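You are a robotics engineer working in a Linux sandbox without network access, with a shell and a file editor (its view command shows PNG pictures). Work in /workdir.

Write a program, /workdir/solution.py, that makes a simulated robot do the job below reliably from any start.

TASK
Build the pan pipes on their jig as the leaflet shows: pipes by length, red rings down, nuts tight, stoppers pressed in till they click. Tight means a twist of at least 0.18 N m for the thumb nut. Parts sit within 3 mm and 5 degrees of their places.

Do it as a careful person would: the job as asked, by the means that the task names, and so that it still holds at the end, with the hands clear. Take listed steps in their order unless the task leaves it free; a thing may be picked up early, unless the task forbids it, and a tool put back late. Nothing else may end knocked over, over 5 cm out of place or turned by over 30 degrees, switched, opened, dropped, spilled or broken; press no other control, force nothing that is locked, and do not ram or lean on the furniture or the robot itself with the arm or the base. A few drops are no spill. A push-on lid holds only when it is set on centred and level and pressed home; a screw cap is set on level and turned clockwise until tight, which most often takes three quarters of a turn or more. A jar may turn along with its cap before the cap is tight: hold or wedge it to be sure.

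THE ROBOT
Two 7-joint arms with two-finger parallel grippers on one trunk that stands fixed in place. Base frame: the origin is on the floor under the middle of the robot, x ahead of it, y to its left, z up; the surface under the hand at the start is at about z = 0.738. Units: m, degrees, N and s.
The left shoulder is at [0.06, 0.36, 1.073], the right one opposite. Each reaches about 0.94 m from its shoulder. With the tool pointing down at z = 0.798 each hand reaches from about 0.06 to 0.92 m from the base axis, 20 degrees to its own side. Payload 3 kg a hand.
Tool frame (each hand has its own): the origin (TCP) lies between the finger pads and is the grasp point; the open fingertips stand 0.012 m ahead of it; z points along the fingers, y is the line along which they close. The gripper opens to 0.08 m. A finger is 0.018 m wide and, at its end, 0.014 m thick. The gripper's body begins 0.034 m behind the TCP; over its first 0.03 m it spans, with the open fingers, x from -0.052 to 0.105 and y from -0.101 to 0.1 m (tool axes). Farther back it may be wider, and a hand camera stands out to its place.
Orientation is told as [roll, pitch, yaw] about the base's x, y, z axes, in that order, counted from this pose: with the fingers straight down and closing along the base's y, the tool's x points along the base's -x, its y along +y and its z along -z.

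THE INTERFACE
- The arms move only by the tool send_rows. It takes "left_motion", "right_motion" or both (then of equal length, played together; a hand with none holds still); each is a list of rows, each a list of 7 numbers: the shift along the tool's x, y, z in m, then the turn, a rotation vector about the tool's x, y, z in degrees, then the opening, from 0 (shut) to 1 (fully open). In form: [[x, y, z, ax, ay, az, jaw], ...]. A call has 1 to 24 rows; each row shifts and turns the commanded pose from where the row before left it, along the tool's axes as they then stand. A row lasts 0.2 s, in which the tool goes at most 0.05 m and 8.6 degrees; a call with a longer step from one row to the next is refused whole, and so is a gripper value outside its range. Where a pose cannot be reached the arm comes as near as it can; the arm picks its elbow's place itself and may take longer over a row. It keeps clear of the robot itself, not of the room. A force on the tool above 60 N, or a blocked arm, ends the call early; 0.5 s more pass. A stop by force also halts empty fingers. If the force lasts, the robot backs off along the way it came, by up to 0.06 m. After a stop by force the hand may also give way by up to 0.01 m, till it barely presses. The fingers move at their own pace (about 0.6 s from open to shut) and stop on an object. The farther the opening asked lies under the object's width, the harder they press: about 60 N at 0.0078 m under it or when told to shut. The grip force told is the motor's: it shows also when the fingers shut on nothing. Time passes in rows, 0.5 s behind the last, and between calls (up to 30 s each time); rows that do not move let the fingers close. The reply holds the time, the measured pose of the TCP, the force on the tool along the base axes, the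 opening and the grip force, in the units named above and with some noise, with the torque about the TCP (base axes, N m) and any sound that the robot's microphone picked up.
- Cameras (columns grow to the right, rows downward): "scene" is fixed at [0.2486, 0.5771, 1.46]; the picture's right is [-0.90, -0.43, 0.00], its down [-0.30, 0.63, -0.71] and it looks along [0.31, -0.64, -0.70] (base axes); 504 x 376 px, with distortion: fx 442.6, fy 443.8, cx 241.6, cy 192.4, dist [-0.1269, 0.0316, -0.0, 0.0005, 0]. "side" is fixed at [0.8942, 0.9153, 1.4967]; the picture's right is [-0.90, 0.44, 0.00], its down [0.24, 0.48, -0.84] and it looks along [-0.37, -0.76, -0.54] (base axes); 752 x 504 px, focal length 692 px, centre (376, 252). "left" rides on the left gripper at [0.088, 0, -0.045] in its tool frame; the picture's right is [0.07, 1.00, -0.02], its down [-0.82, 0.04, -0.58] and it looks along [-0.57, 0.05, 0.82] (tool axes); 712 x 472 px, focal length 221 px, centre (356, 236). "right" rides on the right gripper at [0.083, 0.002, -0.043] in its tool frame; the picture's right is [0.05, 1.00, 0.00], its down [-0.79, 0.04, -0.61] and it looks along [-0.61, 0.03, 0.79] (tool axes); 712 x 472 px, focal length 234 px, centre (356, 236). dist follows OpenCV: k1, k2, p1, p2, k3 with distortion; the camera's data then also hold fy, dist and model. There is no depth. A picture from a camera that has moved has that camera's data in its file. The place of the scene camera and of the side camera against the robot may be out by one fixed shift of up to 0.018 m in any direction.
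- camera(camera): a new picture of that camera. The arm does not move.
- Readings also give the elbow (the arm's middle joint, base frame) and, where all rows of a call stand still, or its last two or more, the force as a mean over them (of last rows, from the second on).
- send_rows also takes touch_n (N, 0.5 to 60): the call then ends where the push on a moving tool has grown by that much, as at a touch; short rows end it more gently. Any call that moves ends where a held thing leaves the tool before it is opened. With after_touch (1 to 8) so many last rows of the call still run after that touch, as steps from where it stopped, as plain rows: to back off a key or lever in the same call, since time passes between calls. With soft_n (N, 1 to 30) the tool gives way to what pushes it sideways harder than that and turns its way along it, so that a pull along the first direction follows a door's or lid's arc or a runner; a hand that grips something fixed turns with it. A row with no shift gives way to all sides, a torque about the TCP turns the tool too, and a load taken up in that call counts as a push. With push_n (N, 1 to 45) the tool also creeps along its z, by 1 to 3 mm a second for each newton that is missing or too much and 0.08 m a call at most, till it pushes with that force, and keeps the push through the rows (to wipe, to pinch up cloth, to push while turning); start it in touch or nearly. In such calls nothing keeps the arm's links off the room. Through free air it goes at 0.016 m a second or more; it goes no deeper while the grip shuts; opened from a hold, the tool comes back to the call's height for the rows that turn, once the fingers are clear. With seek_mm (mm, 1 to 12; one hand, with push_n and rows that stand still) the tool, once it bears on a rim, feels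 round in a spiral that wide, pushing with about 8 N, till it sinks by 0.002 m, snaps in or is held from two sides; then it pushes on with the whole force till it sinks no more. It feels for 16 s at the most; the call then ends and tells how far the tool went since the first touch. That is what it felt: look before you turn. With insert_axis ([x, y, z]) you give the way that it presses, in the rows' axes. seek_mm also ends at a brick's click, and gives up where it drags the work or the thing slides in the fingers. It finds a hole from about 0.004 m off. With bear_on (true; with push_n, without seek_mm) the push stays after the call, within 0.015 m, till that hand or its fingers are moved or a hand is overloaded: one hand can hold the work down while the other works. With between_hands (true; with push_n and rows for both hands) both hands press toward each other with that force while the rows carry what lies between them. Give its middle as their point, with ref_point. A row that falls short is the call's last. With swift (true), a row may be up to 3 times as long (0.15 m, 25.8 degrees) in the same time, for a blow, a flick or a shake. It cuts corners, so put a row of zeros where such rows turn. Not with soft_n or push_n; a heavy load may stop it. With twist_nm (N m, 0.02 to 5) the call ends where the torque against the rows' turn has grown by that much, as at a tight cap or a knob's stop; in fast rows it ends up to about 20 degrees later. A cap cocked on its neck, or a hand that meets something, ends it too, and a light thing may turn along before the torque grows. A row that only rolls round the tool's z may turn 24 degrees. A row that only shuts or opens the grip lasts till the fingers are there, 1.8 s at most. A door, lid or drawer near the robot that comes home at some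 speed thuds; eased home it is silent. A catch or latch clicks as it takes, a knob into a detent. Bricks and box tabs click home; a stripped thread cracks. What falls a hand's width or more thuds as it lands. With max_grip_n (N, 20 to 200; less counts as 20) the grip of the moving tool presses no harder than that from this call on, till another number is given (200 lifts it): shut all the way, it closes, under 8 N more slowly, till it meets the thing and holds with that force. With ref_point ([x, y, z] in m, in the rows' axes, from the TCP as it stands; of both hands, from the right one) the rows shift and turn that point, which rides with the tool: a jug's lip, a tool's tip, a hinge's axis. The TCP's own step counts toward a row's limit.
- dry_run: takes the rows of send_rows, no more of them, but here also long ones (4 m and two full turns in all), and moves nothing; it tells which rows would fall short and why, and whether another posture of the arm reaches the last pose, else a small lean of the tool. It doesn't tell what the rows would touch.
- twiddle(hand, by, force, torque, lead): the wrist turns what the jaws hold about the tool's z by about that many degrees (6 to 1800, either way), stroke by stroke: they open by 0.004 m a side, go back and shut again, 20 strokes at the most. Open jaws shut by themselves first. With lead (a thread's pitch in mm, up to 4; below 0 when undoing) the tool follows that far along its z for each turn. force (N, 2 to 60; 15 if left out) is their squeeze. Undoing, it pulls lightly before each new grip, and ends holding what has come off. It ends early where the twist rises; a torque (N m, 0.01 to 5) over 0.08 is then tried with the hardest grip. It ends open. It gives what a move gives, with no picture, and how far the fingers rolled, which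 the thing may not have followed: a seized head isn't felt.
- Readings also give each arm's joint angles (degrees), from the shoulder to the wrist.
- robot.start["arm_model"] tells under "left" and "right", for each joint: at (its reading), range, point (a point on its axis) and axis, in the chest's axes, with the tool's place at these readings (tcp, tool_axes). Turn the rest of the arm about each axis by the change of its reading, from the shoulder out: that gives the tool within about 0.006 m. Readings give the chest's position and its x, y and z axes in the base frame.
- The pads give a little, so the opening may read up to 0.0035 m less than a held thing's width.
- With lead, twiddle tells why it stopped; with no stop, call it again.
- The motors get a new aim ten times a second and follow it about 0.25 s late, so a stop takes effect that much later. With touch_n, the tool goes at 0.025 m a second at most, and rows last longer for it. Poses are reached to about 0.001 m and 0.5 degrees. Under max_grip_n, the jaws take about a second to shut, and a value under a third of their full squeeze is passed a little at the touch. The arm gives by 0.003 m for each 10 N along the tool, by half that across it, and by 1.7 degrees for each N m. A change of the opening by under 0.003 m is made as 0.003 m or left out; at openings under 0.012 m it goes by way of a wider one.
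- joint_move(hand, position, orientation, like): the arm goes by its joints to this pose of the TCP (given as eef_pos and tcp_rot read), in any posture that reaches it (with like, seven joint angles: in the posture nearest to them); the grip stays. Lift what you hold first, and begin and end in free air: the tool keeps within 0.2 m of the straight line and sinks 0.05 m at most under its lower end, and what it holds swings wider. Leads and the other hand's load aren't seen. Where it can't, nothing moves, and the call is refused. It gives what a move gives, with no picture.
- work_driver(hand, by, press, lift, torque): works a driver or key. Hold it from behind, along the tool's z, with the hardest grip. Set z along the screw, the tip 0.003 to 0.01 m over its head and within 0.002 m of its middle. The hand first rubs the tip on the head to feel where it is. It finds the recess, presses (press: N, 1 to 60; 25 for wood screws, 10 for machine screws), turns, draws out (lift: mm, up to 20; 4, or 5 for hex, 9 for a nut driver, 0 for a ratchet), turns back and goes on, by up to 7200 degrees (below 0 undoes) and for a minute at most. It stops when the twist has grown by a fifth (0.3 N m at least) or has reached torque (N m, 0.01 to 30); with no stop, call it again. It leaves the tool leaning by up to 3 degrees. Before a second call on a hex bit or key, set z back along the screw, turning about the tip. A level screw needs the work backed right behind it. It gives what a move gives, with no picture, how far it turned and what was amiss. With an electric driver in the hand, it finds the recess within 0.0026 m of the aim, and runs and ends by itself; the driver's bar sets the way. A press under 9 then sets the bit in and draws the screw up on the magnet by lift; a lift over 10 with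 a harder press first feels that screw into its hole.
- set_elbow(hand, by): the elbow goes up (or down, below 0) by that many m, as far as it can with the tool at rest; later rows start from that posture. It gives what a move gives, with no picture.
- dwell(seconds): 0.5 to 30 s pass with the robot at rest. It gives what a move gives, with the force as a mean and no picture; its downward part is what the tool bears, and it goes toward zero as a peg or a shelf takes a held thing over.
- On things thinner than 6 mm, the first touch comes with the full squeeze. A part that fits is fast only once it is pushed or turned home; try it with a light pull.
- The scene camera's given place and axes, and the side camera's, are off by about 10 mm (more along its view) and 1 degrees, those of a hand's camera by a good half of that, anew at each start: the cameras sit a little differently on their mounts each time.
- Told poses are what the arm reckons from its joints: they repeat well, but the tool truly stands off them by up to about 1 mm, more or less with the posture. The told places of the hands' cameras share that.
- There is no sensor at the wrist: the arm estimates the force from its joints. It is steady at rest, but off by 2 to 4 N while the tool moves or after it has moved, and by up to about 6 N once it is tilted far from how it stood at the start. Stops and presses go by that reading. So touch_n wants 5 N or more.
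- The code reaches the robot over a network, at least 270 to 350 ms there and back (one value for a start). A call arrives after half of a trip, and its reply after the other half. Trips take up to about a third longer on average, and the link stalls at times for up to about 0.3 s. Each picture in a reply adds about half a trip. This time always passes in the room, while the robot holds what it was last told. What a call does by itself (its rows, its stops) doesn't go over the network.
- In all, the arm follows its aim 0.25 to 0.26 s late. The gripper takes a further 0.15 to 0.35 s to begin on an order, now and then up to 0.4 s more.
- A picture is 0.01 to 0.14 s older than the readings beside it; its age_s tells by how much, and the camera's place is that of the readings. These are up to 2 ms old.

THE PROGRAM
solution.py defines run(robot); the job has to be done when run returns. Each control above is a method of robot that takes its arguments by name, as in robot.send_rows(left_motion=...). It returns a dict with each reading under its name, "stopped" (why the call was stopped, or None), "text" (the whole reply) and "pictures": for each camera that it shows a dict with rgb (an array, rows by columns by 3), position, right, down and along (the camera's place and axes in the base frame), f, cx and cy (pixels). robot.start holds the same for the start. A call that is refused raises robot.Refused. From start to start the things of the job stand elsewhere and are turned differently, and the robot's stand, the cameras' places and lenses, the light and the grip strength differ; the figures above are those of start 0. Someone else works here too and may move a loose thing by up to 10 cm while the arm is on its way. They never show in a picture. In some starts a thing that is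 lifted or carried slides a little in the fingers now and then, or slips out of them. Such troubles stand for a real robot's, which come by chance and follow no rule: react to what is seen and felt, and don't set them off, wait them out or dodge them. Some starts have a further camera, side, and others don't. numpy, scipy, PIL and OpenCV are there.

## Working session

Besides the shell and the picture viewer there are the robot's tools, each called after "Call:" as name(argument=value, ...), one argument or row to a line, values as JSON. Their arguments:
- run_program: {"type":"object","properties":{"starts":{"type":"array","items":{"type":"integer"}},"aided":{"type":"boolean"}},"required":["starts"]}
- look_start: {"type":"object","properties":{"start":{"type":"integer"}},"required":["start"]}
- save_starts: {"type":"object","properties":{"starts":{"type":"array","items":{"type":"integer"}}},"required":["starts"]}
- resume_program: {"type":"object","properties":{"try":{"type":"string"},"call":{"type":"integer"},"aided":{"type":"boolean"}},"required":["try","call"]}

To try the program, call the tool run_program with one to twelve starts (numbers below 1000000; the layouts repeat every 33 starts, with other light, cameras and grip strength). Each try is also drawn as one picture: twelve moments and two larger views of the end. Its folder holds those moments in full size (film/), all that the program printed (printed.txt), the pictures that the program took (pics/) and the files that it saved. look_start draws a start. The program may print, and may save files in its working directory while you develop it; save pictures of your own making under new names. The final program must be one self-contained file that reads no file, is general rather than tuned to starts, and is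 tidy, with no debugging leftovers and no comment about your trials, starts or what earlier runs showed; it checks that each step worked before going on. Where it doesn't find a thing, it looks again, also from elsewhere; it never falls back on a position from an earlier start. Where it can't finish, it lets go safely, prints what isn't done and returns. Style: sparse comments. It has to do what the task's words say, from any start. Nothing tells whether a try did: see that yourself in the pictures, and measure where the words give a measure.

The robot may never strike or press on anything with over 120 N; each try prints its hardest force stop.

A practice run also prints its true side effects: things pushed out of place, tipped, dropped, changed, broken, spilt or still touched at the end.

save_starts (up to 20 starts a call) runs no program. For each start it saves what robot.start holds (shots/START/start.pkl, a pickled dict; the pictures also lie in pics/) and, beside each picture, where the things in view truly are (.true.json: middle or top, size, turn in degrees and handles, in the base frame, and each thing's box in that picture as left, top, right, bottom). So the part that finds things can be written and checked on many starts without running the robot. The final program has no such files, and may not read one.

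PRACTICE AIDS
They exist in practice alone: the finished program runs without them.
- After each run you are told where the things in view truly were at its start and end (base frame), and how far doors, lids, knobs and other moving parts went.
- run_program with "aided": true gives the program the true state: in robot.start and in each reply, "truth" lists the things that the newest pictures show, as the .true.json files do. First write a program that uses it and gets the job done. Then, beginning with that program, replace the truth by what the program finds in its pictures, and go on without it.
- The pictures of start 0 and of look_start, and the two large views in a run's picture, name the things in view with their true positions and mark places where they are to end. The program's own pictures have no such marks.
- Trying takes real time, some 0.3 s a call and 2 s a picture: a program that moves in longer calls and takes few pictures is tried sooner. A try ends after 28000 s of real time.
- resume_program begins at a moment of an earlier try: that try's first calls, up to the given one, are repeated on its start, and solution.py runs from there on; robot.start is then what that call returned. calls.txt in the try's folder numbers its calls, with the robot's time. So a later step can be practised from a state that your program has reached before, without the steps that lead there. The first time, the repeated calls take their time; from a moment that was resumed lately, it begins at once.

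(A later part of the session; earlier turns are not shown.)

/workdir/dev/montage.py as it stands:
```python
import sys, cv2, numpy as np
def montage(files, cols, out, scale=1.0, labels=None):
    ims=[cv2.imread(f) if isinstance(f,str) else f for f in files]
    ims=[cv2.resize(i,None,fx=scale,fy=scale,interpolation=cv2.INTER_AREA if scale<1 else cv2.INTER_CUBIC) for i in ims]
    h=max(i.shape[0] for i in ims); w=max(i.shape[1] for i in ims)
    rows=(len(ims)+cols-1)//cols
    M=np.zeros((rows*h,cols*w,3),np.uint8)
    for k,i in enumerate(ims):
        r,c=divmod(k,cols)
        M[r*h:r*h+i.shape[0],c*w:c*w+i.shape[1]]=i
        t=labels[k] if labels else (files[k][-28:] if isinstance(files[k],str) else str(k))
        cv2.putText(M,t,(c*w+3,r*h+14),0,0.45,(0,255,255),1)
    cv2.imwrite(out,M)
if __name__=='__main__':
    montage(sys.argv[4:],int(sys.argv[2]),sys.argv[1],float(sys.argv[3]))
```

```bash
cd /workdir/src; cat a_geom.py b_vision.py
```

```text
"""Builds the pan pipes on their jig, guided by the two hand cameras. Lengths in mm, angles in degrees."""
import itertools
from collections import namedtuple
from functools import cached_property, lru_cache

import cv2
import numpy as np
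from scipy.optimize import least_squares
from scipy.spatial.transform import Rotation

norm, inv = np.linalg.norm, np.linalg.inv
UP = np.array([0., 0., 1.])
WOOD, GREEN, RED, DULL = range(4)

# Nominal sizes; the kit's scale is measured.
BAND_THICK, POST_X, POST_TOP, COLLAR_TOP = 11.7, 130.7, 55.5, 33.7
JIG_TOP, POCKET_FLOOR, POCKET_TOP = 20.7, 32., 38.9
NUT_HEIGHT, SHANK, STOPPER_HEIGHT = 12.4, 9.9, 22.3
HOLES_X = 23.05 * (3.5 - np.arange(8))
RINGS_X = 48. * (3.5 - np.arange(8))
PIPES = {f'pipe {i + 1}': 202.1 * k for i, k in enumerate((1, 8 / 9, 4 / 5, 2 / 3, 3 / 5, 1 / 2, 4 / 9, 2 / 5))}
KIT = {'post band': 1, 'plain band': 1, 'nut': 2, **dict.fromkeys(PIPES, 1), 'stopper': 8}


def box(x, y, z, colour=WOOD):
    spans = np.sort([x, y, z])
    return [*spans.mean(1), *np.ptp(spans, axis=1) / 2, False, colour, 0]


def rod(x, y, radius, z, colour=WOOD, flare=0.):
    return [x, y, np.mean(z), radius, radius, np.ptp(z) / 2, True, colour, flare]


def make_shapes():
    """Solids (centre, half sizes, round, colour, flare at the foot) and hole mouths (x, y, z, radius) of each kind of thing."""
    band = [box((-144.8, 144.8), (-14.3, 14.3), (0, BAND_THICK), DULL)]
    holes = [(x, 0, BAND_THICK, 8.95) for x in HOLES_X]
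    jig, posts, pegs = [box((-158.7, 158.7), (-38, 38), (6, JIG_TOP))], [], []
    for s in (1, -1):
        jig += [box((113.2 * s, 157 * s), (-26.7, 26.7), (JIG_TOP, POCKET_FLOOR)),
                box((145.3 * s, 157 * s), (-26.7, 26.7), (POCKET_FLOOR, POCKET_TOP))]
        jig += [box((113.2 * s, 145.3 * s), (15 * t, 26.7 * t), (POCKET_FLOOR, POCKET_TOP)) for t in (1, -1)]
        posts += [rod(POST_X * s, 0, 5.75, (BAND_THICK, COLLAR_TOP)), rod(POST_X * s, 0, 2.8, (COLLAR_TOP, POST_TOP))]
        pegs += [rod(x * s, y, 4.5, (0, 26)) for x, y in ((237, -78), (237, -154), (314, -66), (314, -138))]
        pegs += [box((x * s - 5, x * s + 5), (55, 95), (0, 7.6)) for x in (60, 270)]
    shapes = {
        'rings': ([rod(x, 0, 12.5, (0, 10.2)) for x in RINGS_X], [(x, 0, 10.2, 6.2) for x in RINGS_X]),
        'pegs': (pegs, []),
        'jig': (jig, []),
        'post band': (band + posts, holes),
        'plain band': (band, holes + [(x, 0, BAND_THICK, 3.15) for x in (POST_X, -POST_X)]),
        'nut': ([rod(0, 0, 11.9, (3.7, NUT_HEIGHT))], [(0, 0, NUT_HEIGHT, 2.5)]),
        'stopper': ([rod(0, 0, 5.85, (.6, SHANK)), rod(0, 0, 7.6, (SHANK, 21.4), GREEN, .6)], []),
    }
    for name, length in PIPES.items():
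        shapes[name] = [rod(0, 0, 8.2, (2, 8.7), RED), rod(0, 0, 8.2, (8.7, length))], [(0, 0, length, 6.1)]
    return {kind: (np.array(solids, float), holes) for kind, (solids, holes) in shapes.items()}


SHAPES = make_shapes()


def pose(at=(0, 0, 0), yaw=0., pitch=0., roll=0.):
    T = np.eye(4)
    T[:3, :3] = Rotation.from_euler('xyz', [roll, pitch, yaw], degrees=True).as_matrix()
    T[:3, 3] = at
    return T


def twist(step):
    T = pose(step[:3])
    T[:3, :3] = Rotation.from_rotvec(step[3:6], degrees=True).as_matrix()
    return T


def apply(T, points):
    return np.asarray(points, float) @ T[:3, :3].T + T[:3, 3]


def unit(v):
    return v / (norm(v, axis=-1, keepdims=True) + 1e-12)


def heading(v):
    return np.degrees(np.arctan2(v[1], v[0]))


def wrap(angle):
    return (angle + 180) % 360 - 180


def around(radians):
    return np.stack([np.cos(radians), np.sin(radians), np.zeros_like(radians)], -1)


def spaced(n):
    return (np.arange(n) + .5) / n * 2 - 1


@lru_cache
def surface_points(kind):
    points = []
    for *values, round_, _, _ in SHAPES[kind][0]:
        centre, half = np.reshape(values, (2, 3))
        x, y, z = (np.linspace(-h, h, int(h / 3) + 2) for h in half)
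        if round_:
            rim = np.vstack([around(spaced(14) * np.pi) * half[0], np.zeros(3)])
            points += [centre + rim + h * UP for h in z]
        else:
            points.append(centre + list(itertools.product(x, y, z[-1:])))
    return np.vstack(points)


class Thing:
    """A rigid body of boxes and upright cylinders. Its z points up once it is built in, from its lowest face."""

    def __init__(self, kind, T, scale=1., shape=None):
        self.kind, self.T, self.scale = kind, T, scale
        self.solids, self.holes = shape or SHAPES[kind]
        self.height = (self.solids[:, 2] + self.solids[:, 5]).max()
        self.radius = norm(np.abs(self.solids[:, :3] - UP * self.height / 2) + self.solids[:, 3:6], axis=1).max() * scale

    def world(self, points):
        return apply(self.T, np.multiply(points, self.scale))

    def local(self, points):
        return (points - self.T[:3, 3]) @ self.T[:3, :3] / self.scale

    @property
    def middle(self):
        return self.world([0, 0, self.height / 2])

    @property
    def cloud(self):
        return self.world(surface_points(self.kind))

    def distance(self, points):
        offset = np.abs(self.local(points)[:, None] - self.solids[:, :3])
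        radial = norm(offset[..., :2], axis=2) - self.solids[:, 3]
        offset -= self.solids[:, 3:6]
        round_ = self.solids[:, 6] > 0
        offset[:, round_, 0], offset[:, round_, 1] = radial[:, round_], -np.inf
        return (norm(np.maximum(offset, 0), axis=2) + np.minimum(offset.max(2), 0)).min(1) * self.scale

    def hides(self, eye, points, margin):
        eye = self.local(eye)
        rays = (self.local(points) - eye)[:, None] + 1e-9
        centre, half = self.solids[:, :3] - eye, self.solids[:, 3:6] + margin
        near, far = (centre - half * np.sign(rays)) / rays, (centre + half * np.sign(rays)) / rays
        a, b = (rays[..., :2] ** 2).sum(2), (rays[..., :2] * centre[:, :2]).sum(2)
        root = np.sqrt(np.maximum(b * b - a * ((centre[:, :2] ** 2).sum(1) - half[:, 0] ** 2), 0))
        round_ = self.solids[:, 6] > 0
        near[:, round_, :2], far[:, round_, :2] = ((b - root) / a)[:, round_, None], ((b + root) / a)[:, round_, None]
        near = near.max(2)
        return ((near < far.min(2)) & (near > 0) & (near < 1)).any(1)

    def outline(self, eye):
        """Points on the edges seen from eye, with the step along the edge, the outward way and the inner colour."""
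        e, parts = self.local(eye), []

        def line(middle, half, outward, colour):
            n = int(np.clip(norm(half) / 1.2, 2, 16))
            parts.append(np.hstack([middle + spaced(n)[:, None] * half,
                                    np.tile([*half * 2 / n, *outward, colour], (n, 1))]))

        def arc(centre, radius, middle, span, sign, colour):
            n = int(np.clip(radius * span * 2, 6, 28) if sign < 0 else np.clip(radius * span / 2, 5, 16))
            out = around(middle + spaced(n) * span)
            parts.append(np.hstack([centre + out * radius, np.cross(UP, out) * radius * span * 2 / n, out * sign,
                                    np.full((n, 1), colour)]))

        for *values, round_, colour, flare in self.solids:
            centre, half = np.reshape(values, (2, 3))
            to, axes = e - centre, np.diag(half)
            if round_:
                facing, span = np.arctan2(to[1], to[0]), np.arccos(min(half[0] / norm(to[:2]), .999))
                for s in (1, -1):
                    out = around(facing + s * span)
                    line(centre + out * (half[0] + flare / 2), axes[2] - out * flare / 2, out, colour)
                    rim = (facing + np.pi, np.pi - span) if to[2] * s > half[2] else (facing, span)
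                    arc(centre + s * axes[2], half[0] + flare * (s < 0), *rim, 1, colour)
            else:
                for (i, j, k), s in itertools.product(itertools.permutations(range(3)), (1, -1)):
                    if abs(to[i]) > half[i] and not (to[j] * s > half[j] and j > i):
                        line(centre + np.sign(to[i]) * axes[i] + s * axes[j], axes[k], unit(s * axes[j]), colour)
        for *centre, radius in self.holes:
            if e[2] > centre[2]:
                arc(centre + .12 * UP, radius, 0, np.pi, -1, DULL if 'band' in self.kind else WOOD)
        rows, R = np.vstack(parts), self.T[:3, :3]
        points, along, outward = self.world(rows[:, :3]), rows[:, 3:6] @ R.T, rows[:, 6:9] @ R.T
        keep = (self.distance(points + .4 * outward) > .1) & ~self.hides(eye, points, -.15)
        return points[keep], along[keep], outward[keep], rows[keep, 9].astype(int)


def hand_thing(T, gap):
    solids = [box((-21, 21), (-102, 102), (-112, -34)), box((-53, -21), (-18, 18), (-112, -47)),
              box((70, 118), (-26, 26), (-90, -44)), box((21, 95), (-22, 22), (-130, -72)),
              rod(0, 0, 48, (-290, -112))]
    for s in (1, -1):
        for half, inner, outer, z in ((9, 0, 14.5, (-8, 12.3)), (10, 4, 21, (-20, -8)), (11, 9, 27, (-34, -20))):
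            solids.append(box((-half, half), (s * (gap / 2 + inner), s * (gap / 2 + outer)), z))
    return Thing('hand', T, shape=(np.array(solids, float), []))
def sample(image, uv):
    uv = np.asarray(uv, 'f4')
    values = cv2.remap(image, uv.reshape(-1, uv.shape[-2], 2), None, cv2.INTER_CUBIC)
    return values.reshape(uv.shape[:-1] + image.shape[2:])


def blur(image, sigma):
    return cv2.GaussianBlur(image, (0, 0), sigma)


def slopes(image):
    return cv2.Scharr(image, cv2.CV_32F, 1, 0) / 32, cv2.Scharr(image, cv2.CV_32F, 0, 1) / 32


def ramp(values, low, high):
    return np.clip((values - low) / (high - low), 0, 1)


class Camera:
    """What is learnt about a hand camera: how it truly sits, and its colour cast."""

    def __init__(self):
        self.mount, self.gain = np.eye(4), np.ones(3)


class View:
    def __init__(self, picture, camera, hand):
        self.rgb, self.f, self.camera, self.hand = np.asarray(picture['rgb']), picture['f'], camera, hand
        self.centre = np.array([picture['cx'], picture['cy']]) - .5
        self.told = pose(np.multiply(picture['position'], 1000))
        u, _, vt = np.linalg.svd(np.transpose([picture[axis] for axis in ('right', 'down', 'along')]))
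        self.told[:3, :3] = u @ vt

    @property
    def T(self):
        return self.told @ self.camera.mount

    @property
    def eye(self):
        return self.T[:3, 3]

    def project(self, points):
        seen = apply(inv(self.T), points)
        return self.centre + self.f * seen[..., :2] / np.maximum(seen[..., 2:], 1)

    def ray(self, uv):
        xy = (uv - self.centre) / self.f
        return unit(np.concatenate([xy, np.ones_like(xy[..., :1])], -1) @ self.T[:3, :3].T)

    def on_level(self, uv, z):
        ray = self.ray(uv)
        return self.eye + ray * (z - self.eye[2]) / np.minimum(ray[..., 2:], -1e-3)

    def in_line(self, thing, others):
        eye = self.eye
        across = np.eye(3) - np.outer(*[unit(thing.middle - eye)] * 2)
        return [other for other in others if norm(across @ (other.middle - eye)) < thing.radius + other.radius]

    def shows(self, points, scene=()):
        uv = self.project(points)
        seen = ((uv > 4) & (uv < np.array(self.rgb.shape[1::-1]) - 5)).all(1)
        for thing in (self.hand, *scene):
            seen[seen] = ~thing.hides(self.eye, points[seen], .8 if thing is self.hand else -.15)
        return seen

    @cached_property
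    def features(self):
        r, g, b = cv2.split(np.log(blur(self.rgb.astype('f4'), .5) * self.camera.gain.astype('f4') + 20))
        return cv2.merge([(r + g + b) / 3, r - b, 1.5 * (g - r)])

    @cached_property
    def levels(self):
        """Pyramid of edge direction (as a doubled angle) and of how wood-coloured, green and red each pixel is."""
        gx, gy = slopes(self.features)
        xx, yy, xy = (gx * gx).sum(2), (gy * gy).sum(2), (gx * gy).sum(2)
        strength = cv2.dilate(xx + yy, np.ones((3, 3))) + 3 * np.median(xx + yy) + 1e-4
        _, warm, green = cv2.split(blur(self.features, .6))
        leafy = ramp(np.minimum(green, green + 1.5 * warm), .06, .16)
        colours = [ramp(warm, .04, .14) * ramp(-green, -.05, .03), leafy, ramp(-green, .3, .5), 1 - leafy]
        levels = [(cv2.merge([(xx - yy) / strength, 2 * xy / strength]), cv2.merge(colours))]
        for _ in range(4):
            levels.append(tuple(cv2.pyrDown(image) for image in levels[-1]))
        return levels

    def discs(self, frame, half, *rims):
        """Map, 1.5 mm a cell in the frame's plane, of how well each rim (radius, feature, sign) fits there."""
        to_plane = np.array([[1.5, 0, -half[0]], [0, 1.5, -half[1]], [0, 0, 0], [0, 0, 1]])
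        lens = np.array([[self.f, 0, self.centre[0], 0], [0, self.f, self.centre[1], 0], [0, 0, 1, 0]])
        flat = cv2.warpPerspective(self.features, lens @ inv(self.T) @ frame @ to_plane,
                                   (int(half[0] / .75), int(half[1] / .75)),
                                   flags=cv2.INTER_CUBIC | cv2.WARP_INVERSE_MAP)
        score = 0
        for radius, feature, sign in rims:
            gx, gy = slopes(flat[..., feature])
            size = sign * (np.hypot(gx, gy) + .015)
            y, x = np.mgrid[-12:13, -12:13] * 1.5 + 1e-6
            ring = np.exp(-(np.hypot(x, y) - radius) ** 2 / 1.2)
            ring /= -ring.sum() * np.hypot(x, y) * len(rims)
            score = score + cv2.filter2D(gx / size, -1, ring * x) + cv2.filter2D(gy / size, -1, ring * y)
        return score, (frame @ to_plane)[:3]


class Trace:
    """The outline of a group of things in one view, and how it shifts there under small motions of the group."""

    def __init__(self, group, view, scene, frame=np.eye(4)):
        self.view, parts, self.total = view, [], 1e-9
        for thing in group:
            points, along, outward, colour = thing.outline(view.eye)
            uv = view.project(points)
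            step = view.project(points + along / 10) - uv
            weight = np.minimum(norm(step, axis=1) * 5, 1)
            normal = unit(step[:, ::-1] * [1, -1])
            normal *= np.sign(((view.project(points + outward / 10) - uv) * normal).sum(1))[:, None]
            seen = view.shows(points, view.in_line(thing, {*group, *scene} - {thing}))
            parts.append([a[seen] for a in (points, uv, normal, weight, colour)])
            self.total += weight.sum()
        points, self.uv, self.normal, self.weight, self.colour = map(np.concatenate, zip(*parts))
        arm, axes = points - frame[:3, 3], frame[:3, :3].T
        motions = [*axes, *(np.cross(axis, arm) * np.pi / 180 for axis in axes), arm / 100]
        self.shifts = np.array([view.project(points + m / 10) - self.uv for m in motions], 'f4') * 10
        self.share = self.weight.sum() / self.total

    def match(self, steps=np.zeros((1, 7)), level=0):
        """For each step, the summed weight of outline points that lie on an edge with the right colour inside."""
        if not len(self.uv):
            return np.zeros(len(steps))
        edges, colours = self.view.levels[level]
        uv = (self.uv.astype('f4') + np.tensordot(steps.astype('f4'), self.shifts, 1)) / 2 ** level
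        (nx, ny), normal = self.normal.T, self.normal.astype('f4')
        edge = sample(edges, uv)
        edge = edge[..., 0] * (nx * nx - ny * ny) + edge[..., 1] * 2 * nx * ny
        inner = sample(colours, (uv if level else uv.mean(0, keepdims=True)) - normal * (1 if level else 1.5))
        inner = inner[:, np.arange(len(nx)), self.colour]
        return (np.maximum(edge, 0) * (.15 + .85 * inner)) @ self.weight

    def score(self, level=0):
        return self.match(level=level)[0] / (self.weight.sum() + 2)

    def evidence(self, level=0):
        return self.match(level=level)[0] - .25 * self.weight.sum()


def fit(group, views, spread, scene=(), frame=None, rounds=2):
    """Moves the group onto the edges in the views; spread gives the doubt in x, y, z, their turns and size (%)."""
    random, spread = np.random.default_rng(0), np.array([*spread, 0][:7], float)
    frame = pose(group[0].middle, heading(group[0].T[:3, 0])) if frame is None else frame
    free, done = spread > 0, np.zeros(7)
    for turn in range(rounds):
        traces = [Trace(group, view, scene, frame) for view in views]
        shifts = np.concatenate([trace.shifts for trace in traces], 1).reshape(7, -1)[free]
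        if not shifts.size:
            return 0.
        pixels = shifts @ shifts.T * 2 / shifts.shape[1]
        mean, cov = np.zeros(free.sum()), np.diag(spread[free] ** 2)
        if turn:
            cov = inv(inv(cov) + pixels / 1.5 ** 2)
        for _ in range(16):
            width = np.sqrt(np.trace(cov @ pixels))
            if width < .12:
                break
            steps = np.zeros((60 * free.sum(), 7))
            steps[:, free] = random.multivariate_normal(mean, cov, len(steps))
            level = int(np.clip(np.log2(width / .9), 0, 4))
            scores = sum(trace.match(steps, level) for trace in traces)
            scores *= np.exp(-.004 * (((steps + done)[:, free] / spread[free]) ** 2).sum(1))
            best = steps[np.argsort(-scores)[:len(steps) // 8]][:, free]
            cov = .25 * cov + .75 * (np.atleast_2d(np.cov(best.T)) + .2 * np.outer(*[best.mean(0) - mean] * 2))
            mean = best.mean(0)
        step = np.zeros(7)
        step[free] = mean
        motion, done = frame @ twist(step) @ inv(frame), done + step
        frame = motion @ frame
        for thing in group:
            thing.T, thing.scale = motion @ thing.T, thing.scale * (1 + step[6] / 100)
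    return sum(trace.match(step[None])[0] for trace in traces) / (sum(t.weight.sum() for t in traces) + 2)


def peaks(image, threshold, count):
    rows, columns = np.nonzero((image == cv2.dilate(image, np.ones((7, 7)))) & (image > threshold))
    return np.c_[columns, rows][np.argsort(-image[rows, columns])[:count]].astype(float)


def find_discs(score, to_world, threshold, count):
    return [to_world @ [*peak, 1] for peak in peaks(score, threshold, count)]


def find_rows(score, to_world, places, count):
    """Poses of the best straight rows of discs at the given places, x pointing to the robot's left."""
    wide, found = cv2.dilate(score, np.ones((3, 3))) + score / 4, []
    ways = around(np.radians(np.arange(0, 360, .75)))[:, None, :2]
    for first, stretch in itertools.product(peaks(score, .4, 40), (.94, .96, .98, 1, 1.02, 1.04, 1.06)):
        cells = first + ways * ((places[0] - places) * stretch / 1.5)[:, None]
        totals = sample(wide, cells).mean(1)
        ends = np.c_[cells[totals.argmax(), [0, -1]], [1, 1]] @ to_world.T
        found.append((totals.max(), ends.mean(0), heading(ends[0] - ends[1]) % 180))
    rows = []
    for total, middle, yaw in sorted(found, key=lambda row: -row[0]):
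        if total > .45 and len(rows) < count and all(norm(apply(inv(T), middle) / [10, 1, 1]) > 15 for T in rows):
            rows.append(pose(middle, yaw))
    return rows


def crossing(first, second):
    """The point nearest to two lines, each given by two points, and how far they pass each other."""
    (a, u), (b, v) = ((start, unit(end - start)) for start, end in (first, second))
    s, t = np.linalg.lstsq(np.c_[u, -v], b - a, rcond=None)[0]
    return (a + s * u + b + t * v) / 2, norm(a + s * u - b - t * v)


def find_blobs(view, colour, z, radius, count):
    pixels = radius * view.f / (view.eye[2] - z)
    return peaks(blur(view.levels[0][1][..., colour], .55 * pixels), .25, count)


def calibrate(sightings, rings):
    """Finds the camera's mount and the row of rings that explain where the views saw the rings' centres."""
    camera, centres = sightings[0][0].camera, np.array(rings.holes)[:, :3]

    def misses(q):
        camera.mount, rings.T, rings.scale = twist(q), pose(q[6:9], q[9]), q[10] / 100
        return np.concatenate([(view.project(rings.world(centres)) - uv)[seen].ravel() for view, uv, seen in sightings])

    start = np.r_[np.zeros(6), rings.T[:3, 3], heading(rings.T[:3, 0]), 100]
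    doubt = np.array([8, 8, 8, .7, .7, .7, 30, 30, 10, 5, 3]) * 5
    best = least_squares(lambda q: np.r_[misses(q), (q - start) / doubt], start, loss='soft_l1', f_scale=.4).x
    return np.sqrt(np.mean(misses(best) ** 2))


def sight_rings(view, rings, doubt):
    seen = Thing('rings', rings.T, rings.scale)
    fit([seen], [view], (doubt, doubt, doubt / 2, 0, 0, 1))
    score = fit([seen], [view], (1, 1, 2, 0, .7, .4))
    centres = seen.world(np.array(seen.holes)[:, :3])
    return (view, view.project(centres), view.shows(centres)) if score > .4 else None
```

```bash
cd /workdir/src; cat c_bench.py d_arm.py
```

```text
def family(kind):
    return 'pipe' if kind in PIPES else kind.split()[-1]


def lying(thing):
    return abs(thing.T[2, 2]) < .6


def doubt_of(thing, shift):
    if family(thing.kind) == 'band':
        return shift, shift, 2, 0, 1, shift / 3
    if lying(thing):
        return shift, shift, 0, 0, 0, shift * 110 / thing.height
    return shift, shift, 0, 0, 0, 0


class Bench:
    """What is known of the work. The tray's x runs to the robot's left and its y toward the robot."""
    SURE = {'band': .36, 'nut': .52, 'pipe': .38, 'stopper': .33, 'jig': .3}

    def __init__(self, rings):
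        self.rings, self.scale, self.mat = rings, rings.scale, rings.T[2, 3]
        self.fixed = [rings, self.make('pegs', rings.T)]
        self.jig = self.make('jig', rings.T @ pose([0, -102.4 * self.scale, 0]))
        self.built, self.loose, self.held = [self.jig], [], []

    def make(self, kind, T):
        return Thing(kind, T, self.scale)

    @property
    def things(self):
        return self.fixed + self.built + self.loose + self.held

    @property
    def missing(self):
        kinds = [thing.kind for thing in self.things]
        return [kind for kind, count in KIT.items() if kinds.count(kind) < count]

    def ground(self, point):
        x, y, _ = self.rings.local(point)
        if (np.abs(self.jig.local(point)[:2]) < (113, 38)).all():
            return self.mat + JIG_TOP * self.scale
        return self.mat - 10 * (abs(x) > 400 or not -200 < y < 115)

    def spot(self, view, uv, height):
        """Where a thing stands that is seen at uv, that high over its support."""
        point = view.on_level(uv, self.mat + height * self.scale)
        return view.on_level(uv, self.ground(point) + height * self.scale)

    def laid(self, kind, point, at, yaw=0., pitch=0.):
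        return self.make(kind, pose(point, yaw, pitch) @ pose(-UP * at * self.scale))

    def discs(self, view, height, *rims):
        return view.discs(self.rings.T @ pose(UP * height * self.scale), (510, 270), *rims)

    def guess_bands(self, view):
        for T in find_rows(*self.discs(view, 17, (8.95 * self.scale, 0, -1)), HOLES_X * self.scale, 3):
            yield [self.make(kind, T @ pose([shift * self.scale, 0, -BAND_THICK]))
                   for kind in ('post band', 'plain band') for shift in HOLES_X[:7] - HOLES_X[3]]

    def guess_nuts(self, view):
        for point in find_discs(*self.discs(view, NUT_HEIGHT, (12 * self.scale, 1, 1), (2.7, 0, -1)), .35, 14):
            yield [self.laid('nut', self.spot(view, view.project(point), NUT_HEIGHT), NUT_HEIGHT)]

    def guess_stoppers(self, view):
        for uv in find_blobs(view, GREEN, self.mat, 7, 60):
            yield self.stopper_readings(view, uv)

    def stopper_readings(self, view, uv):
        ways = [(8, yaw, 93) for yaw in range(0, 360, 30)] + [(15.7, 0, 0), (6.6, 0, 180)]
        if self.rings.distance(self.spot(view, uv, 25.7)[None] - 20 * UP)[0] < 0:
            ways.append((25.7, 0, 0))
        return [self.laid('stopper', self.spot(view, uv, z), 15.5, yaw, pitch) for z, yaw, pitch in ways]

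    def guess_lying_pipes(self, view):
        for uv in find_blobs(view, RED, self.mat, 4, 12):
            point, ways = self.spot(view, uv, 8.3), around(spaced(180) * np.pi)
            spokes = view.project(point + ways[:, None] * np.arange(15, 80, 5)[:, None])
            wood = sample(view.levels[2][1], spokes / 4)[..., WOOD].mean(1)
            if wood.max() > .6:
                yield [self.laid(kind, point, 5, heading(ways[wood.argmax()]), 90) for kind in PIPES]

    def guess_standing_pipes(self, views):
        for kind in set(PIPES) & set(self.missing):
            mouths = [(view, self.spot(view, view.project(point), PIPES[kind])) for view in views
                      for point in find_discs(*self.discs(view, PIPES[kind], (6.1 * self.scale, 0, -1)), .55, 40)]
            for (view, a), (other, b) in itertools.combinations(mouths, 2):
                if norm(a - b) < 6 and unit(view.eye - a) @ unit(other.eye - a) < .97:
                    top, gap = crossing((view.eye, a), (other.eye, b))
                    if gap < 2.5 and abs(top[2] - a[2]) < 4:
                        yield [view, other], [self.laid(kind, (a + b) / 2, PIPES[kind])]

    def is_free(self, thing):
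        x, y, _ = self.rings.local(thing.middle)
        others = self.built + self.loose + [self.rings] * (thing.kind == 'nut')
        return abs(x) < 500 and -260 < y < 175 and all(
            other.distance(thing.world(thing.solids[:, :3])).min() > 2 and thing.distance(other.middle[None])[0] > 2
            for other in others if norm(other.middle - thing.middle) < other.radius + thing.radius)

    def best_reading(self, rivals, views):
        def evidence(thing, level=0):
            return sum(Trace([thing], view, self.things).evidence(level) for view in views)

        rivals = sorted(rivals, key=lambda thing: -evidence(thing, 1))[:4]
        scores = {thing: fit([thing], views, doubt_of(thing, 2), self.things) for thing in rivals}
        best = max(rivals, key=evidence)
        return scores[best] / self.SURE[family(best.kind)], best

    def add(self, thing):
        if thing.kind in self.missing and self.is_free(thing):
            self.loose.append(thing)

    def adopt(self, places):
        """Takes the best reading of each place: the clear ones from the nearest views first, then the faint ones."""
        found = []
        for views, rivals in sorted(places, key=lambda p: max(norm(view.eye - p[1][0].middle) for view in p[0])):
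            rivals = list(filter(self.is_free, rivals)) if {t.kind for t in rivals} & set(self.missing) else []
            if rivals and Trace(rivals[:1], views[0], self.things).share > .4:
                found.append(self.best_reading(rivals, views))
                if found[-1][0] > 1.35:
                    self.add(found[-1][1])
        for clearness, thing in sorted(found, key=lambda pair: -pair[0]):
            if clearness > 1:
                self.add(thing)

    def search(self, views):
        self.adopt(self.guess_standing_pipes(views))
        for name, guess in (('band', self.guess_bands), ('stopper', self.guess_stoppers), ('nut', self.guess_nuts),
                            ('pipe', self.guess_lying_pipes)):
            if name in map(family, self.missing):
                self.adopt(([view], rivals) for view in views for rivals in guess(view))

    def check(self, view):
        """Follows the loose things that the view shows well. Forgets and returns those that are gone."""
        gone = []
        for thing in list(self.loose):
            sight = view.eye - thing.middle
            if norm(sight) > 380 or unit(sight)[2] < .7 or Trace([thing], view, self.things).share < .55:
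                continue
            self.loose.remove(thing)
            clearness, seen = self.best_reading([self.make(thing.kind, thing.T)], [view])
            if thing.kind == 'stopper' and norm(sight) < 220:
                rivals = self.stopper_readings(view, view.project(seen.world([0, 0, 15.5])))
                clearness, seen = self.best_reading([seen] + rivals, [view])
            thing.T = seen.T
            (self.loose if clearness > .85 else gone).append(thing)
        return gone

    def follow_work(self, views, marks, shift=1.5):
        """Fits the marks, which are built things, and moves the rest of the work with them."""
        trial = [self.make(thing.kind, thing.T) for thing in marks]
        score = fit(trial, views, (shift, shift, .6, 0, 0, shift / 3), set(self.things) - set(marks))
        if score < self.SURE['jig']:
            return False
        motion = trial[0].T @ inv(marks[0].T)
        for thing in self.built:
            thing.T = motion @ thing.T
        return True

    def find_work(self, view):
        """Searches the view for a jig that has been moved."""
        trace, shifts = Trace([self.jig], view, self.things, self.jig.T), range(-120, 121, 8)
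        steps = np.array([(x, y, 0, 0, 0, yaw, 0) for x in shifts for y in shifts for yaw in range(-24, 25, 3)])
        trials = [self.make('jig', self.jig.T @ twist(step)) for step in steps[np.argsort(-trace.match(steps, 2))[:12]]]
        score, best = max(((fit([jig], [view], (5, 5, 0, 0, 0, 2)), jig) for jig in trials), key=lambda pair: pair[0])
        if score > self.SURE['jig']:
            motion = best.T @ inv(self.jig.T)
            for thing in self.built:
                thing.T = motion @ thing.T
        return score > self.SURE['jig']
DOWNWARD = np.diag([-1., 1., -1., 1.])


class Trouble(Exception):
    """A step did not go as planned."""


def tool(at, yaw=0., pitch=0., roll=0.):
    """Tool pose; at yaw 0 the camera is on the robot's side, and a positive pitch raises it."""
    return pose(at, yaw, pitch, roll) @ DOWNWARD


def angles(T):
    return Rotation.from_matrix((T @ DOWNWARD)[:3, :3]).as_euler('ZYX', degrees=True)


def shifted(T, shift):
    return pose(shift) @ T


def at_level(T, z):
    return shifted(T, UP * (z - T[2, 3]))


def between(a, b, step=45., turn=8.2, long_way=False):
    """Evenly spaced tool poses from a (left out) to b."""
    start, change = angles(a), wrap(angles(b) - angles(a))
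    change[0] -= long_way * np.copysign(360, change[0])
    shift = b[:3, 3] - a[:3, 3]
    n = int(max(norm(shift) / step, norm(change) / turn)) + 1
    return [tool(a[:3, 3] + shift * i / n, *(start + change * i / n)) for i in range(1, n + 1)]


class Arm:
    def __init__(self, robot, side):
        self.robot, self.side, self.sign = robot, side, 1 if side == 'left' else -1
        self.shoulder = np.array([60., 360. * self.sign, 1073.])
        self.camera, self.reply = Camera(), robot.start
        self.aim, self.opening = self.T, self.gap
        self.load, self.grasp, self.snapped = None, None, False

    def read(self, name):
        return np.array(self.reply[f'{self.side}_{name}'], float)

    @property
    def T(self):
        return tool(self.read('eef_pos') * 1000, *self.read('tcp_rot')[::-1])

    @property
    def gap(self):
        return float(self.read('finger_gap')) * 1000

    def posture(self, poses):
        """For each tool pose, with the elbow up: how far it is inside the arm's limits, the wrist and its hinge."""
        poses = np.reshape(poses, (-1, 4, 4))
        x, z = poses[:, :3, 0], poses[:, :3, 2]
        flange = poses[:, :3, 3] - 207 * z - self.shoulder
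        forearm = unit(unit(flange * [1, 1, 0]) - UP)
        for _ in range(7):
            offset = unit(np.cross(z, np.cross(forearm, z)))
            wrist = flange - 88 * offset
            span, out = norm(wrist, axis=1), unit(wrist * [1, 1, 0])
            bend = np.arccos(np.clip((span ** 2 + 392.8 ** 2 - 326.6 ** 2) / (2 * 392.8 * span), -1, 1))
            rise = (np.arcsin(wrist[:, 2] / span) - bend - np.radians(12.1))[:, None]
            forearm = out * np.cos(rise) + UP * np.sin(rise)
        hinge = unit(np.cross(forearm, z))
        fifth = np.degrees(np.arccos(np.clip((hinge * np.cross(UP, out)).sum(1), -1, 1)))
        sixth = np.degrees(np.arccos(np.clip((forearm * z).sum(1), -1, 1)))
        seventh = heading([-(offset * x).sum(1), (np.cross(offset, x) * z).sum(1)])
        slack = np.min([(709 - span) / 2, (span - 280) / 2, 105 - fifth, sixth - 14, 145 - sixth,
                        154 - np.abs(wrap(seventh + 45 * self.sign))], 0)
        return slack, wrist + self.shoulder, hinge

    def send(self, poses, opening=None, rest=0, **options):
        """Runs through the poses, a row each, and tells whether the call was stopped."""
        self.opening = self.opening if opening is None else opening
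        poses = [self.aim, *poses]
        poses += poses[-1:] * rest
        rows = []
        for a, b in zip(poses, poses[1:]):
            step = inv(a) @ b
            turn = Rotation.from_matrix(step[:3, :3]).as_rotvec(degrees=True)
            rows.append(np.round([*step[:3, 3] / 1000, *turn, min(self.opening / 80, 1)], 7).tolist())
        self.aim = poses[-1]
        for i in range(0, len(rows), 24):
            self.reply = self.robot.send_rows(**{f'{self.side}_motion': rows[i:i + 24]}, **options)
            self.snapped |= any(sound in str(self.reply.get('heard')) for sound in ('snap', 'click'))
            if self.reply['stopped']:
                self.aim = self.T
                break
        if self.load:
            self.load.T = self.T @ self.grasp
            if self.gap < 8:
                raise Trouble(f'the {self.load.kind} slipped out of the fingers')
        return bool(self.reply['stopped'])

    def follow(self, poses, opening=None, rest=1):
        if self.send(poses, opening, rest):
            raise Trouble(f'the {self.side} arm was stopped: {self.reply["stopped"]}')
        miss = inv(self.aim) @ self.T
        if norm(miss[:3, 3]) > 4 or Rotation.from_matrix(miss[:3, :3]).magnitude() > np.radians(2):
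            self.aim = self.T
            raise Trouble(f'the {self.side} arm fell short')

    def move(self, goal, step=45., opening=None, rest=1):
        self.follow(between(self.aim, goal, step), opening, rest)

    def settle(self, goal, tolerance=.3):
        """Moves to a near goal and takes out what the joints' friction leaves."""
        for _ in range(3):
            if np.abs(apply(self.T, 100 * np.eye(4, 3)) - apply(goal, 100 * np.eye(4, 3))).max() < tolerance:
                break
            self.move(self.aim @ inv(self.T) @ goal, 10)

    def feel(self, depth, force=6.):
        """Goes down by the depth unless the tool touches something first; tells how much of it is left."""
        goal = self.T[2, 3] - depth
        marks = [0.]
        while marks[-1] < depth:
            marks.append(min(marks[-1] + (4 if 5 < marks[-1] < depth - 8 else 1.4), depth))
        self.send([shifted(self.aim, -UP * mark) for mark in marks[1:]], touch_n=force)
        return self.T[2, 3] - goal

    def jaws(self, opening, rest=0, **options):
        self.send([], opening, rest + 1, **options)

    def look(self):
        picture = self.robot.camera(camera=self.side)['pictures'][self.side]
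        return View(picture, self.camera, hand_thing(self.T, self.gap))
```

```bash
cd /workdir/src; cat e_plan.py; cat ../dev/t8.py; cat ../dev/lib.py
```

```text
# hold: the tool's pose on the thing; turns: the angles about the thing's axis at which it can be taken so.
Style = namedtuple('Style', 'hold width cost turns builds')
Move = namedtuple('Move', 'cost arm thing hold opening goal rest')
ALL_ROUND = range(0, 360, 15)


def styles(thing):
    s, name = thing.scale, family(thing.kind)
    if name == 'band':
        for x, z in itertools.product((0, 23, -23, 46, -46), (8, 10.5, 13.6)):
            yield Style(tool([x, 0, z]), 28.6 * s, abs(x) / 8 + z / 2, (0, 180), True)
    elif name == 'nut':
        yield Style(tool([0, 0, 14.3]), 24.6 * s, 0, ALL_ROUND, True)
    elif name == 'pipe' and lying(thing):
        for depth in (14, 22):
            yield Style(tool([-8, 0, thing.height * s - depth], 0, -45), 16.8 * s, 0, ALL_ROUND, False)
        for share, yaw in itertools.product((.5, .35, .65), (0, 180)):
            yield Style(pose(pitch=-90) @ tool([thing.height * s * share, 0, 5.6], yaw), 16.8 * s, 0, [0], False)
    elif name == 'pipe':
        for (pitch, cost), depth in itertools.product(((0, 0), (-18, 2), (35, 8)), (15, 5)):
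            yield Style(tool([0, 0, thing.height * s - depth], 0, pitch), 16.8 * s, cost - depth / 3, ALL_ROUND, True)
    elif lying(thing):
        for pitch in (-48, -43):
            yield Style(tool([-8, 0, SHANK * s + 9], 0, pitch), 16.6 * s, 3, ALL_ROUND, True)
        level = pose(pitch=-93)
        for x, yaw in itertools.product((0, -3, 3, -6, 6), (0, 180, 15, -15, 165, 195)):
            cost = abs(x) + abs(wrap(2 * yaw)) / 5
            yield Style(level @ tool([14 * s + x, 0, 5.2], yaw), 16.6 * s + 3 * (yaw % 180 > 0), cost, [0], False)
        for y, yaw, z in itertools.product((0, -3, 3, -6, 6), (90, 270), (5.2, 14.4)):
            yield Style(level @ tool([11.1 * s, y, z], yaw), 22.3 * s, abs(y) + 3 * z - 12, [0], False)
    elif thing.T[2, 2] < 0:
        yield Style(pose(pitch=180) @ tool([0, 0, 16 - STOPPER_HEIGHT * s], 0, -20), 16.6 * s, 0, ALL_ROUND, False)
    else:
        yield Style(tool([0, 0, 10.2 * s + 13.4]), 16.6 * s, 0, ALL_ROUND, True)


def cheapest(moves):
    return min(filter(None, moves), key=lambda move: move[0], default=None)


class Room:
    """The obstacles for one arm, as points."""

    def __init__(self, bench, arm, parked, ignore=()):
        self.bench, self.arm = bench, arm
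        edge = [(x, y, 0) for x in range(-400, 401, 6) for y in (113, 107, 101, 95, 80, 60)]
        other_hand = parked[:3, 3] + list(itertools.product(range(-100, 101, 25), range(-100, 101, 25), (0, 60, 120)))
        self.points = np.vstack([thing.cloud for thing in bench.things if thing not in [*ignore, arm.load]]
                                + [bench.rings.world(edge), other_hand])
        heights = range(0, 241, 20)
        self.bounds = bench.rings.world([(x, -255, z) for x in range(-480, 481, 20) for z in heights]
                                        + [(x, y, z) for x in (480, -480) for y in range(-255, 150, 20) for z in heights])

    def gaps(self, poses, opening, points):
        """For each pose in turn, how far the hand, its load and the wrist stay from the points, up to 30."""
        bodies = [hand_thing(np.eye(4), opening)]
        if self.arm.load:
            bodies.append(Thing(self.arm.load.kind, self.arm.grasp, self.arm.load.scale))
        for T, _, wrist, hinge in zip(poses, *self.arm.posture(poses)):
            local, offsets = apply(inv(T), points), points[points[:, 2] > wrist[2] - 160] - wrist
            found = [norm(offsets - np.outer(np.clip(offsets @ hinge, -70, 70), hinge), axis=1) - 60, [30]]
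            for body in bodies:
                inside, centres, halves = body.local(local), body.solids[:, :3], body.solids[:, 3:6] + 20
                near = ((inside > (centres - halves).min(0)) & (inside < (centres + halves).max(0))).all(1)
                found.append(body.distance(local[near]))
            yield np.concatenate(found).min()

    def costs(self, poses, opening):
        """How tight each pose is for the hand and the arm; infinite where it cannot be taken."""
        poses, solids = np.reshape(poses, (-1, 4, 4)), hand_thing(np.eye(4), opening).solids
        slack = self.arm.posture(poses)[0]
        lowest = poses[:, 2, 3] + (poses[:, 2, :3] @ solids[:, :3].T - np.abs(poses[:, 2, :3]) @ solids[:, 3:6].T).min(1)
        ground = [self.bench.ground(T[:3, 3]) for T in poses]
        fair = (slack > 0) & (lowest > np.subtract(ground, 1)) & (np.abs(poses[:, 2, 1]) < .06) & (poses[:, 2, 2] < -.6)
        gaps, bounds = (np.array(list(self.gaps(poses[fair], opening, p))) for p in (self.points, self.bounds))
        costs = np.full(len(poses), np.inf)
        costs[fair] = (np.where(gaps > .3, 20 / (1 + np.abs(gaps)), np.inf) + 2 * np.maximum(10 - bounds, 0)
                       + 30 / (2 + slack[fair]))
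        return costs

    def route(self, goal, opening):
        """Up, across and down, as low and as straight as the obstacles and the arm allow."""
        start, arm = self.arm.aim, self.arm
        side = np.cross(UP, unit(goal[:3, 3] - start[:3, 3] + [1e-3, 0, 0]))
        at_goal = next(self.gaps([goal], opening, self.points))
        for margin, bend, rise, long_way in itertools.product((15, 8), (0, 70, -70, 140, -140), range(0, 261, 20),
                                                              (False, True)):
            high = max(start[2, 3], goal[2, 3]) + rise
            a, b = at_level(start, high), at_level(goal, high)
            across = [a] + between(a, b, 14 if bend else 30, 4 if bend else 8.2, long_way)
            across = [shifted(T, unit(side) * bend * np.sin(share))
                      for T, share in zip(across, np.linspace(0, np.pi, len(across)))]
            places = np.array(across)[:, :3, 3]
            needs = np.minimum(margin, at_goal - 1 + .3 * norm(places - b[:3, 3], axis=1))
            if (arm.posture(across)[0].min() > -3 and norm(np.diff(places, axis=0), axis=1).max() < 49
                    and all(gap > need for gap, need in zip(self.gaps(across, opening, self.points), needs))):
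                up = between(start, a, 30) + [a] if high > start[2, 3] + 1 else []
                down = [b] + between(b, goal, 25) if high > goal[2, 3] + 1 else [goal]
                return up + across[1:-1] + between(across[-2], b, 12) + down
        raise Trouble(f'no free way for the {arm.side} arm')


class Planner:
    def __init__(self, bench, arms):
        self.bench, self.arms = bench, arms
        self.random, self.whim = np.random.default_rng(0), 0.

    def parking(self, arm):
        x, y, z = self.bench.rings.world([400 * arm.sign, 170, 350])
        return tool([np.clip(x, 390, 450), np.clip(y * arm.sign, 250, 480) * arm.sign, z])

    def room(self, arm, *ignore):
        return Room(self.bench, arm, self.parking(next(a for a in self.arms if a is not arm)), ignore)

    def choose(self, room, poses, opening):
        """The cheapest of the poses, with its cost; after a failure the choice varies."""
        turns = np.abs(wrap(np.array([heading(T[:3, 1]) for T in poses]) - heading(room.arm.aim[:3, 1])))
        costs = room.costs(poses, opening) + turns / 90 + self.whim * self.random.random(len(poses))
        return (costs.min(), poses[costs.argmin()]) if np.isfinite(costs.min()) else None

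    def sweep(self, arm, at):
        """The yaw from which the hand can turn farthest clockwise about that point, and how far."""
        room, yaws = self.room(arm, *self.bench.built), np.arange(0, 360, 10)
        poses = np.array([tool(at, yaw) for yaw in yaws])
        free = (arm.posture(poses)[0] > 0) & (np.array(list(room.gaps(poses, 34, room.points))) > 8)
        runs = [np.argmin([*np.roll(free[::-1], i + 1), False]) * 10 - 10 for i in range(len(yaws))]
        stroke = min(max(runs) // 30 * 30, 210)
        return yaws[np.argmax(runs)] - (max(runs) - stroke) / 2, stroke

    def carry(self, thing, target, building, ignore=()):
        """The best way for one arm to take the thing to the target pose."""
        moves = []
        for arm in self.arms:
            room = self.room(arm, thing, *ignore)
            for style in styles(thing):
                if building and not style.builds:
                    continue
                holds = [pose(yaw=turn) @ style.hold for turn in style.turns]
                picks = [(pick[0] + cost, pick[1], style.width + extra) for extra, cost in ((12, 0), (6, 3), (3.5, 8))
                         if (pick := self.choose(room, [thing.T @ hold for hold in holds], style.width + extra))]
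                goal = picks and self.choose(room, [target @ hold for hold in holds], style.width + 5)
                if goal and building and thing.kind == 'nut':
                    yaw, stroke = self.sweep(arm, goal[1][:3, 3])
                    goal = stroke >= 30 and (900 / stroke, tool(goal[1][:3, 3], yaw))
                if goal:
                    cost, pick, opening = cheapest(picks)
                    moves.append(Move(style.cost + cost + goal[0] + self.whim * self.random.random(), arm, thing,
                                      inv(thing.T) @ pick, opening, goal[1], None if building else target))
        return cheapest(moves)

    def rests(self, thing, flat):
        """Copies of the thing on free spots of the mat, lying or standing."""
        bench = self.bench
        if family(thing.kind) == 'band':
            poses = [pose([x, y, 7.6]) for x in (0, -60, 60) for y in (75, 65, 85)]
        else:
            poses = [pose([x, y, 8.1 * flat], yaw, flat * (93 if thing.kind == 'stopper' else 90))
                     @ pose(-UP * flat * thing.height / 2)
                     for x in (0, -110, 110, -165, 165, -220, 220) for y in (45, 65)
                     for yaw in (range(0, 360, 30) if flat else [0])]
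        others = np.vstack([other.cloud for other in bench.things if other is not thing])
        others = others[others[:, 2] > bench.mat + (9 if family(thing.kind) == 'band' else 0)]
        rests = [bench.make(thing.kind, bench.rings.T @ T) for T in poses]
        return [rest for rest in rests
                if rest.distance(others[norm(others - rest.middle, axis=1) < rest.radius + 20]).min(initial=20) > 16]

    def detour(self, thing, seat, ignore):
        """A move that puts the thing down where it can be taken anew and built in."""
        onward = [move for rest in self.rests(thing, thing.kind == 'stopper' and thing.T[2, 2] < .6)
                  if (move := self.carry(rest, seat, True, [thing, *ignore]))]
        onward.sort(key=lambda move: move.cost + norm(move.thing.middle - thing.middle) / 100)
        tipped = pose([-8.5, 0, 6], pitch=22) @ pose(-6 * UP) if thing.T[2, 2] < -.6 else np.eye(4)
        for later in onward[:20]:
            if move := self.carry(thing, later.thing.T @ tipped, False):
                return move._replace(rest=later.thing.T)
        if onward and thing.kind in PIPES and lying(thing):
            for rest in self.rests(thing, True):
                if self.carry(rest, onward[0].thing.T, False, [thing]) and (move := self.carry(thing, rest.T, False)):
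                    return move

    def plan(self, kind, seat, *ignore):
        things = sorted((t for t in self.bench.loose if t.kind == kind),
                        key=lambda t: norm(t.middle - seat[:3, 3]) + 30 * self.whim * self.random.random())
        move = cheapest(self.carry(thing, seat, True, ignore) for thing in things)
        return move or next(filter(None, (self.detour(thing, seat, ignore) for thing in things)), None)
from lib import *
cv2.setNumThreads(1)
class R: start={f'{h}_{k}':v for h in('left','right') for k,v in(('eef_pos',[.5,0,1]),('tcp_rot',[0,0,0]),('finger_gap',.08))}
def bench(st):
    f=f'/workdir/dev/bench{st}.pkl'
    if not os.path.exists(f):
        V,r=load5(st); fit([r],V[2:9],(1,1,1,0,0,.3,.5)); B=Bench(r); B.search([V[2],V[7],V[8],V[9],V[15],V[16],V[17]])
        pickle.dump((r.T,r.scale,[(t.kind,t.T) for t in B.loose]),open(f,'wb'))
    T,s,L=pickle.load(open(f,'rb')); return T,s,L
def play(T,s,L,M=np.eye(4)):
    B=Bench(Thing('rings',M@T,s)); B.loose=[B.make(k,M@t) for k,t in L]; A=[Arm(R,'right'),Arm(R,'left')]; P=Planner(B,A)
    for a in A: a.aim=P.parking(a)
    J=B.jig.T; steps=[('post band',[0,0,32]),('plain band',[0,0,65.7]),('nut',[-130.7,0,77.4]),('nut',[130.7,0,77.4])]+[(k,[x,0,20.7]) for k,x in zip(PIPES,HOLES_X)]+[('stopper',[x,0,20.7+l-SHANK]) for l,x in zip(PIPES.values(),HOLES_X)]
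    out=[]
    for i,(k,at) in enumerate(steps):
        seat=J@pose(np.array(at)*s); ign=[B.built[i-7]] if k=='stopper' else []; t0=time.time(); txt=''
        for n in range(3):
            m=P.plan(k,seat,*ign)
            if not m: txt+='NONE'; th=[t for t in B.loose if t.kind==k][0]; B.loose.remove(th); th.T=seat; B.built.append(th); break
            a=m.arm; a.aim=m.thing.T@m.hold; B.loose.remove(m.thing); a.load=m.thing; a.grasp=inv(m.hold)
            try: nr=len(P.room(a).route(shifted(m.goal,UP*(66 if k in PIPES and m.rest is None else 30)),m.opening))
            except Trouble: nr=-1
            a.load=None; a.aim=m.goal; y,p,_=angles(m.goal)
            txt+='%s%.0f/%.0f c%.0f'%(a.side[0].upper(),y,p,m.cost)+(' NOROUTE' if nr<0 else '')+('>' if m.rest is not None else '')
            if m.rest is None: m.thing.T=seat; B.built.append(m.thing); break
            m.thing.T=m.rest; B.loose.append(m.thing)
        out.append(txt+(' %.0fs'%(time.time()-t0) if time.time()-t0>4 else ''))
    return out
if __name__=='__main__':
  for st in map(int,sys.argv[1:]):
    T,s,L=bench(st); o=play(T,s,L); print(st,T[:2,3].round(),'|',', '.join(o[:4]),'\n   ',', '.join(o[4:12]),'\n   ',', '.join(o[12:]))
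import glob,pickle,time,sys,os
sys.path.insert(0,'/workdir/dev')
exec('\n\n'.join(open(f).read() for f in sorted(glob.glob('/workdir/src/[a-y]_*.py'))))
from montage import montage
np.set_printoptions(precision=2,suppress=True,linewidth=170)
_FLIP=np.diag([-1.,1,-1,1])
def mkcam(cal=None):
    c=Camera()
    if cal is not None: c.mount=twist(np.r_[cal[:3]*1000,np.degrees(cal[3:6])])
    return c
def loadv(pat,cams):
    V=[]
    for f in sorted(glob.glob('/workdir/runs/'+pat)):
        P=pickle.load(open(f,'rb')); h='left' if '_left_' in f else 'right'; r=P['readings']
        T=pose(np.array(r[h+'_eef_pos'])*1000,*r[h+'_tcp_rot'][::-1])@_FLIP
        v=View(P,cams[h],hand_thing(T,r[h+'_finger_gap']*1000)); v.side=h; v.name=os.path.basename(f)[:-4]; v.truth=P.get('truth'); V.append(v)
    return V
def bgr(a): return np.ascontiguousarray(np.clip(a,0,255).astype(np.uint8)[...,::-1])
def draw(v,things,scene=(),k=3,m=25,crop=True,size=None):
    g=v.camera.gain if v.camera.gain is not None else 1.2
    uv=np.vstack([Trace([t],v,list(scene)+list(things)).uv for t in things]+[np.zeros((0,2))])
    if size and len(uv): k=float(np.clip(size/(np.ptp(uv,axis=0).max()+14),.3,8)); m=int(7*k)
    im=cv2.resize(bgr(v.rgb*g*1.1),None,fx=k,fy=k,interpolation=cv2.INTER_CUBIC); uv=(uv+.5)*k-.5
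    for u in uv: cv2.circle(im,tuple(int(round(x)) for x in u),1 if k>1.5 else 0,(255,255,0),-1)
    if crop and len(uv):
        lo=np.maximum(uv.min(0).astype(int)-m,0); hi=uv.max(0).astype(int)+m; im=im[lo[1]:hi[1],lo[0]:hi[0]]
    elif crop: im=cv2.resize(im,(150,100))
    return cv2.rotate(im,cv2.ROTATE_180)
CAL5=pickle.load(open('/workdir/dev/cal5.pkl','rb')); FR=pickle.load(open('/workdir/dev/frames.pkl','rb'))
STARTS=[1,3,4,7,8,14,17,18,33,36,43,67]
def load5(st):
    cams={h:mkcam(CAL5[st,h]) for h in('left','right')}
    V=loadv(f'005_start{st}/p*.pkl',cams); c,u,s=FR[st]
    rings=Thing('rings',pose(np.array(c)*1000-[0,0,10.2*s],heading(u)),s)
    for h in cams:
        g=rings.world([(x,y,0) for x in range(-200,201,10) for y in range(-50,51,10)])
        cams[h].gain=128/np.median(np.vstack([sample(v.rgb,v.project(g[v.shows(g)])) for v in V if v.side==h and 'cal' in v.name]),0)
    return V,rings
def load0(pat):
    cams={h:mkcam(np.load(f'/workdir/dev/cal0_{h}.npy')) for h in('left','right')}
    C=loadv('004_start0/p0[01][02]*cal.pkl',cams)
    rings=Thing('rings',pose([603.2,-24.1,747.7],82.78)@pose([0,100,0]),.975)
    for h in cams:
        g=rings.world([(x,y,0) for x in range(-200,201,10) for y in range(-50,51,10)])
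        cams[h].gain=128/np.median(np.vstack([sample(v.rgb,v.project(g[v.shows(g)])) for v in C if v.side==h]),0)
    return loadv(pat,cams),rings
def drawm(v,things,scene=(),size=300):
    T=Trace(list(things),v,scene); uv=T.uv
    w=T.weight; T.weight=np.eye(len(uv)); sc=T.match()[0]
    k=float(np.clip(size/(np.ptp(uv,axis=0).max()+10),.3,10)); m=int(5*k)
    lo=np.maximum(uv.min(0).astype(int)-5,0); hi=uv.max(0).astype(int)+6
    im=cv2.resize(bgr(v.rgb*v.camera.gain*1.2)[lo[1]:hi[1],lo[0]:hi[0]],None,fx=k,fy=k,interpolation=cv2.INTER_CUBIC)
    for u,s in zip((uv-lo+.5)*k-.5,sc): cv2.circle(im,tuple(int(round(x)) for x in u),1,(255,255,0) if s>.5 else (0,255,255) if s>.25 else (255,0,255),-1)
    return cv2.rotate(im,cv2.ROTATE_180)
```

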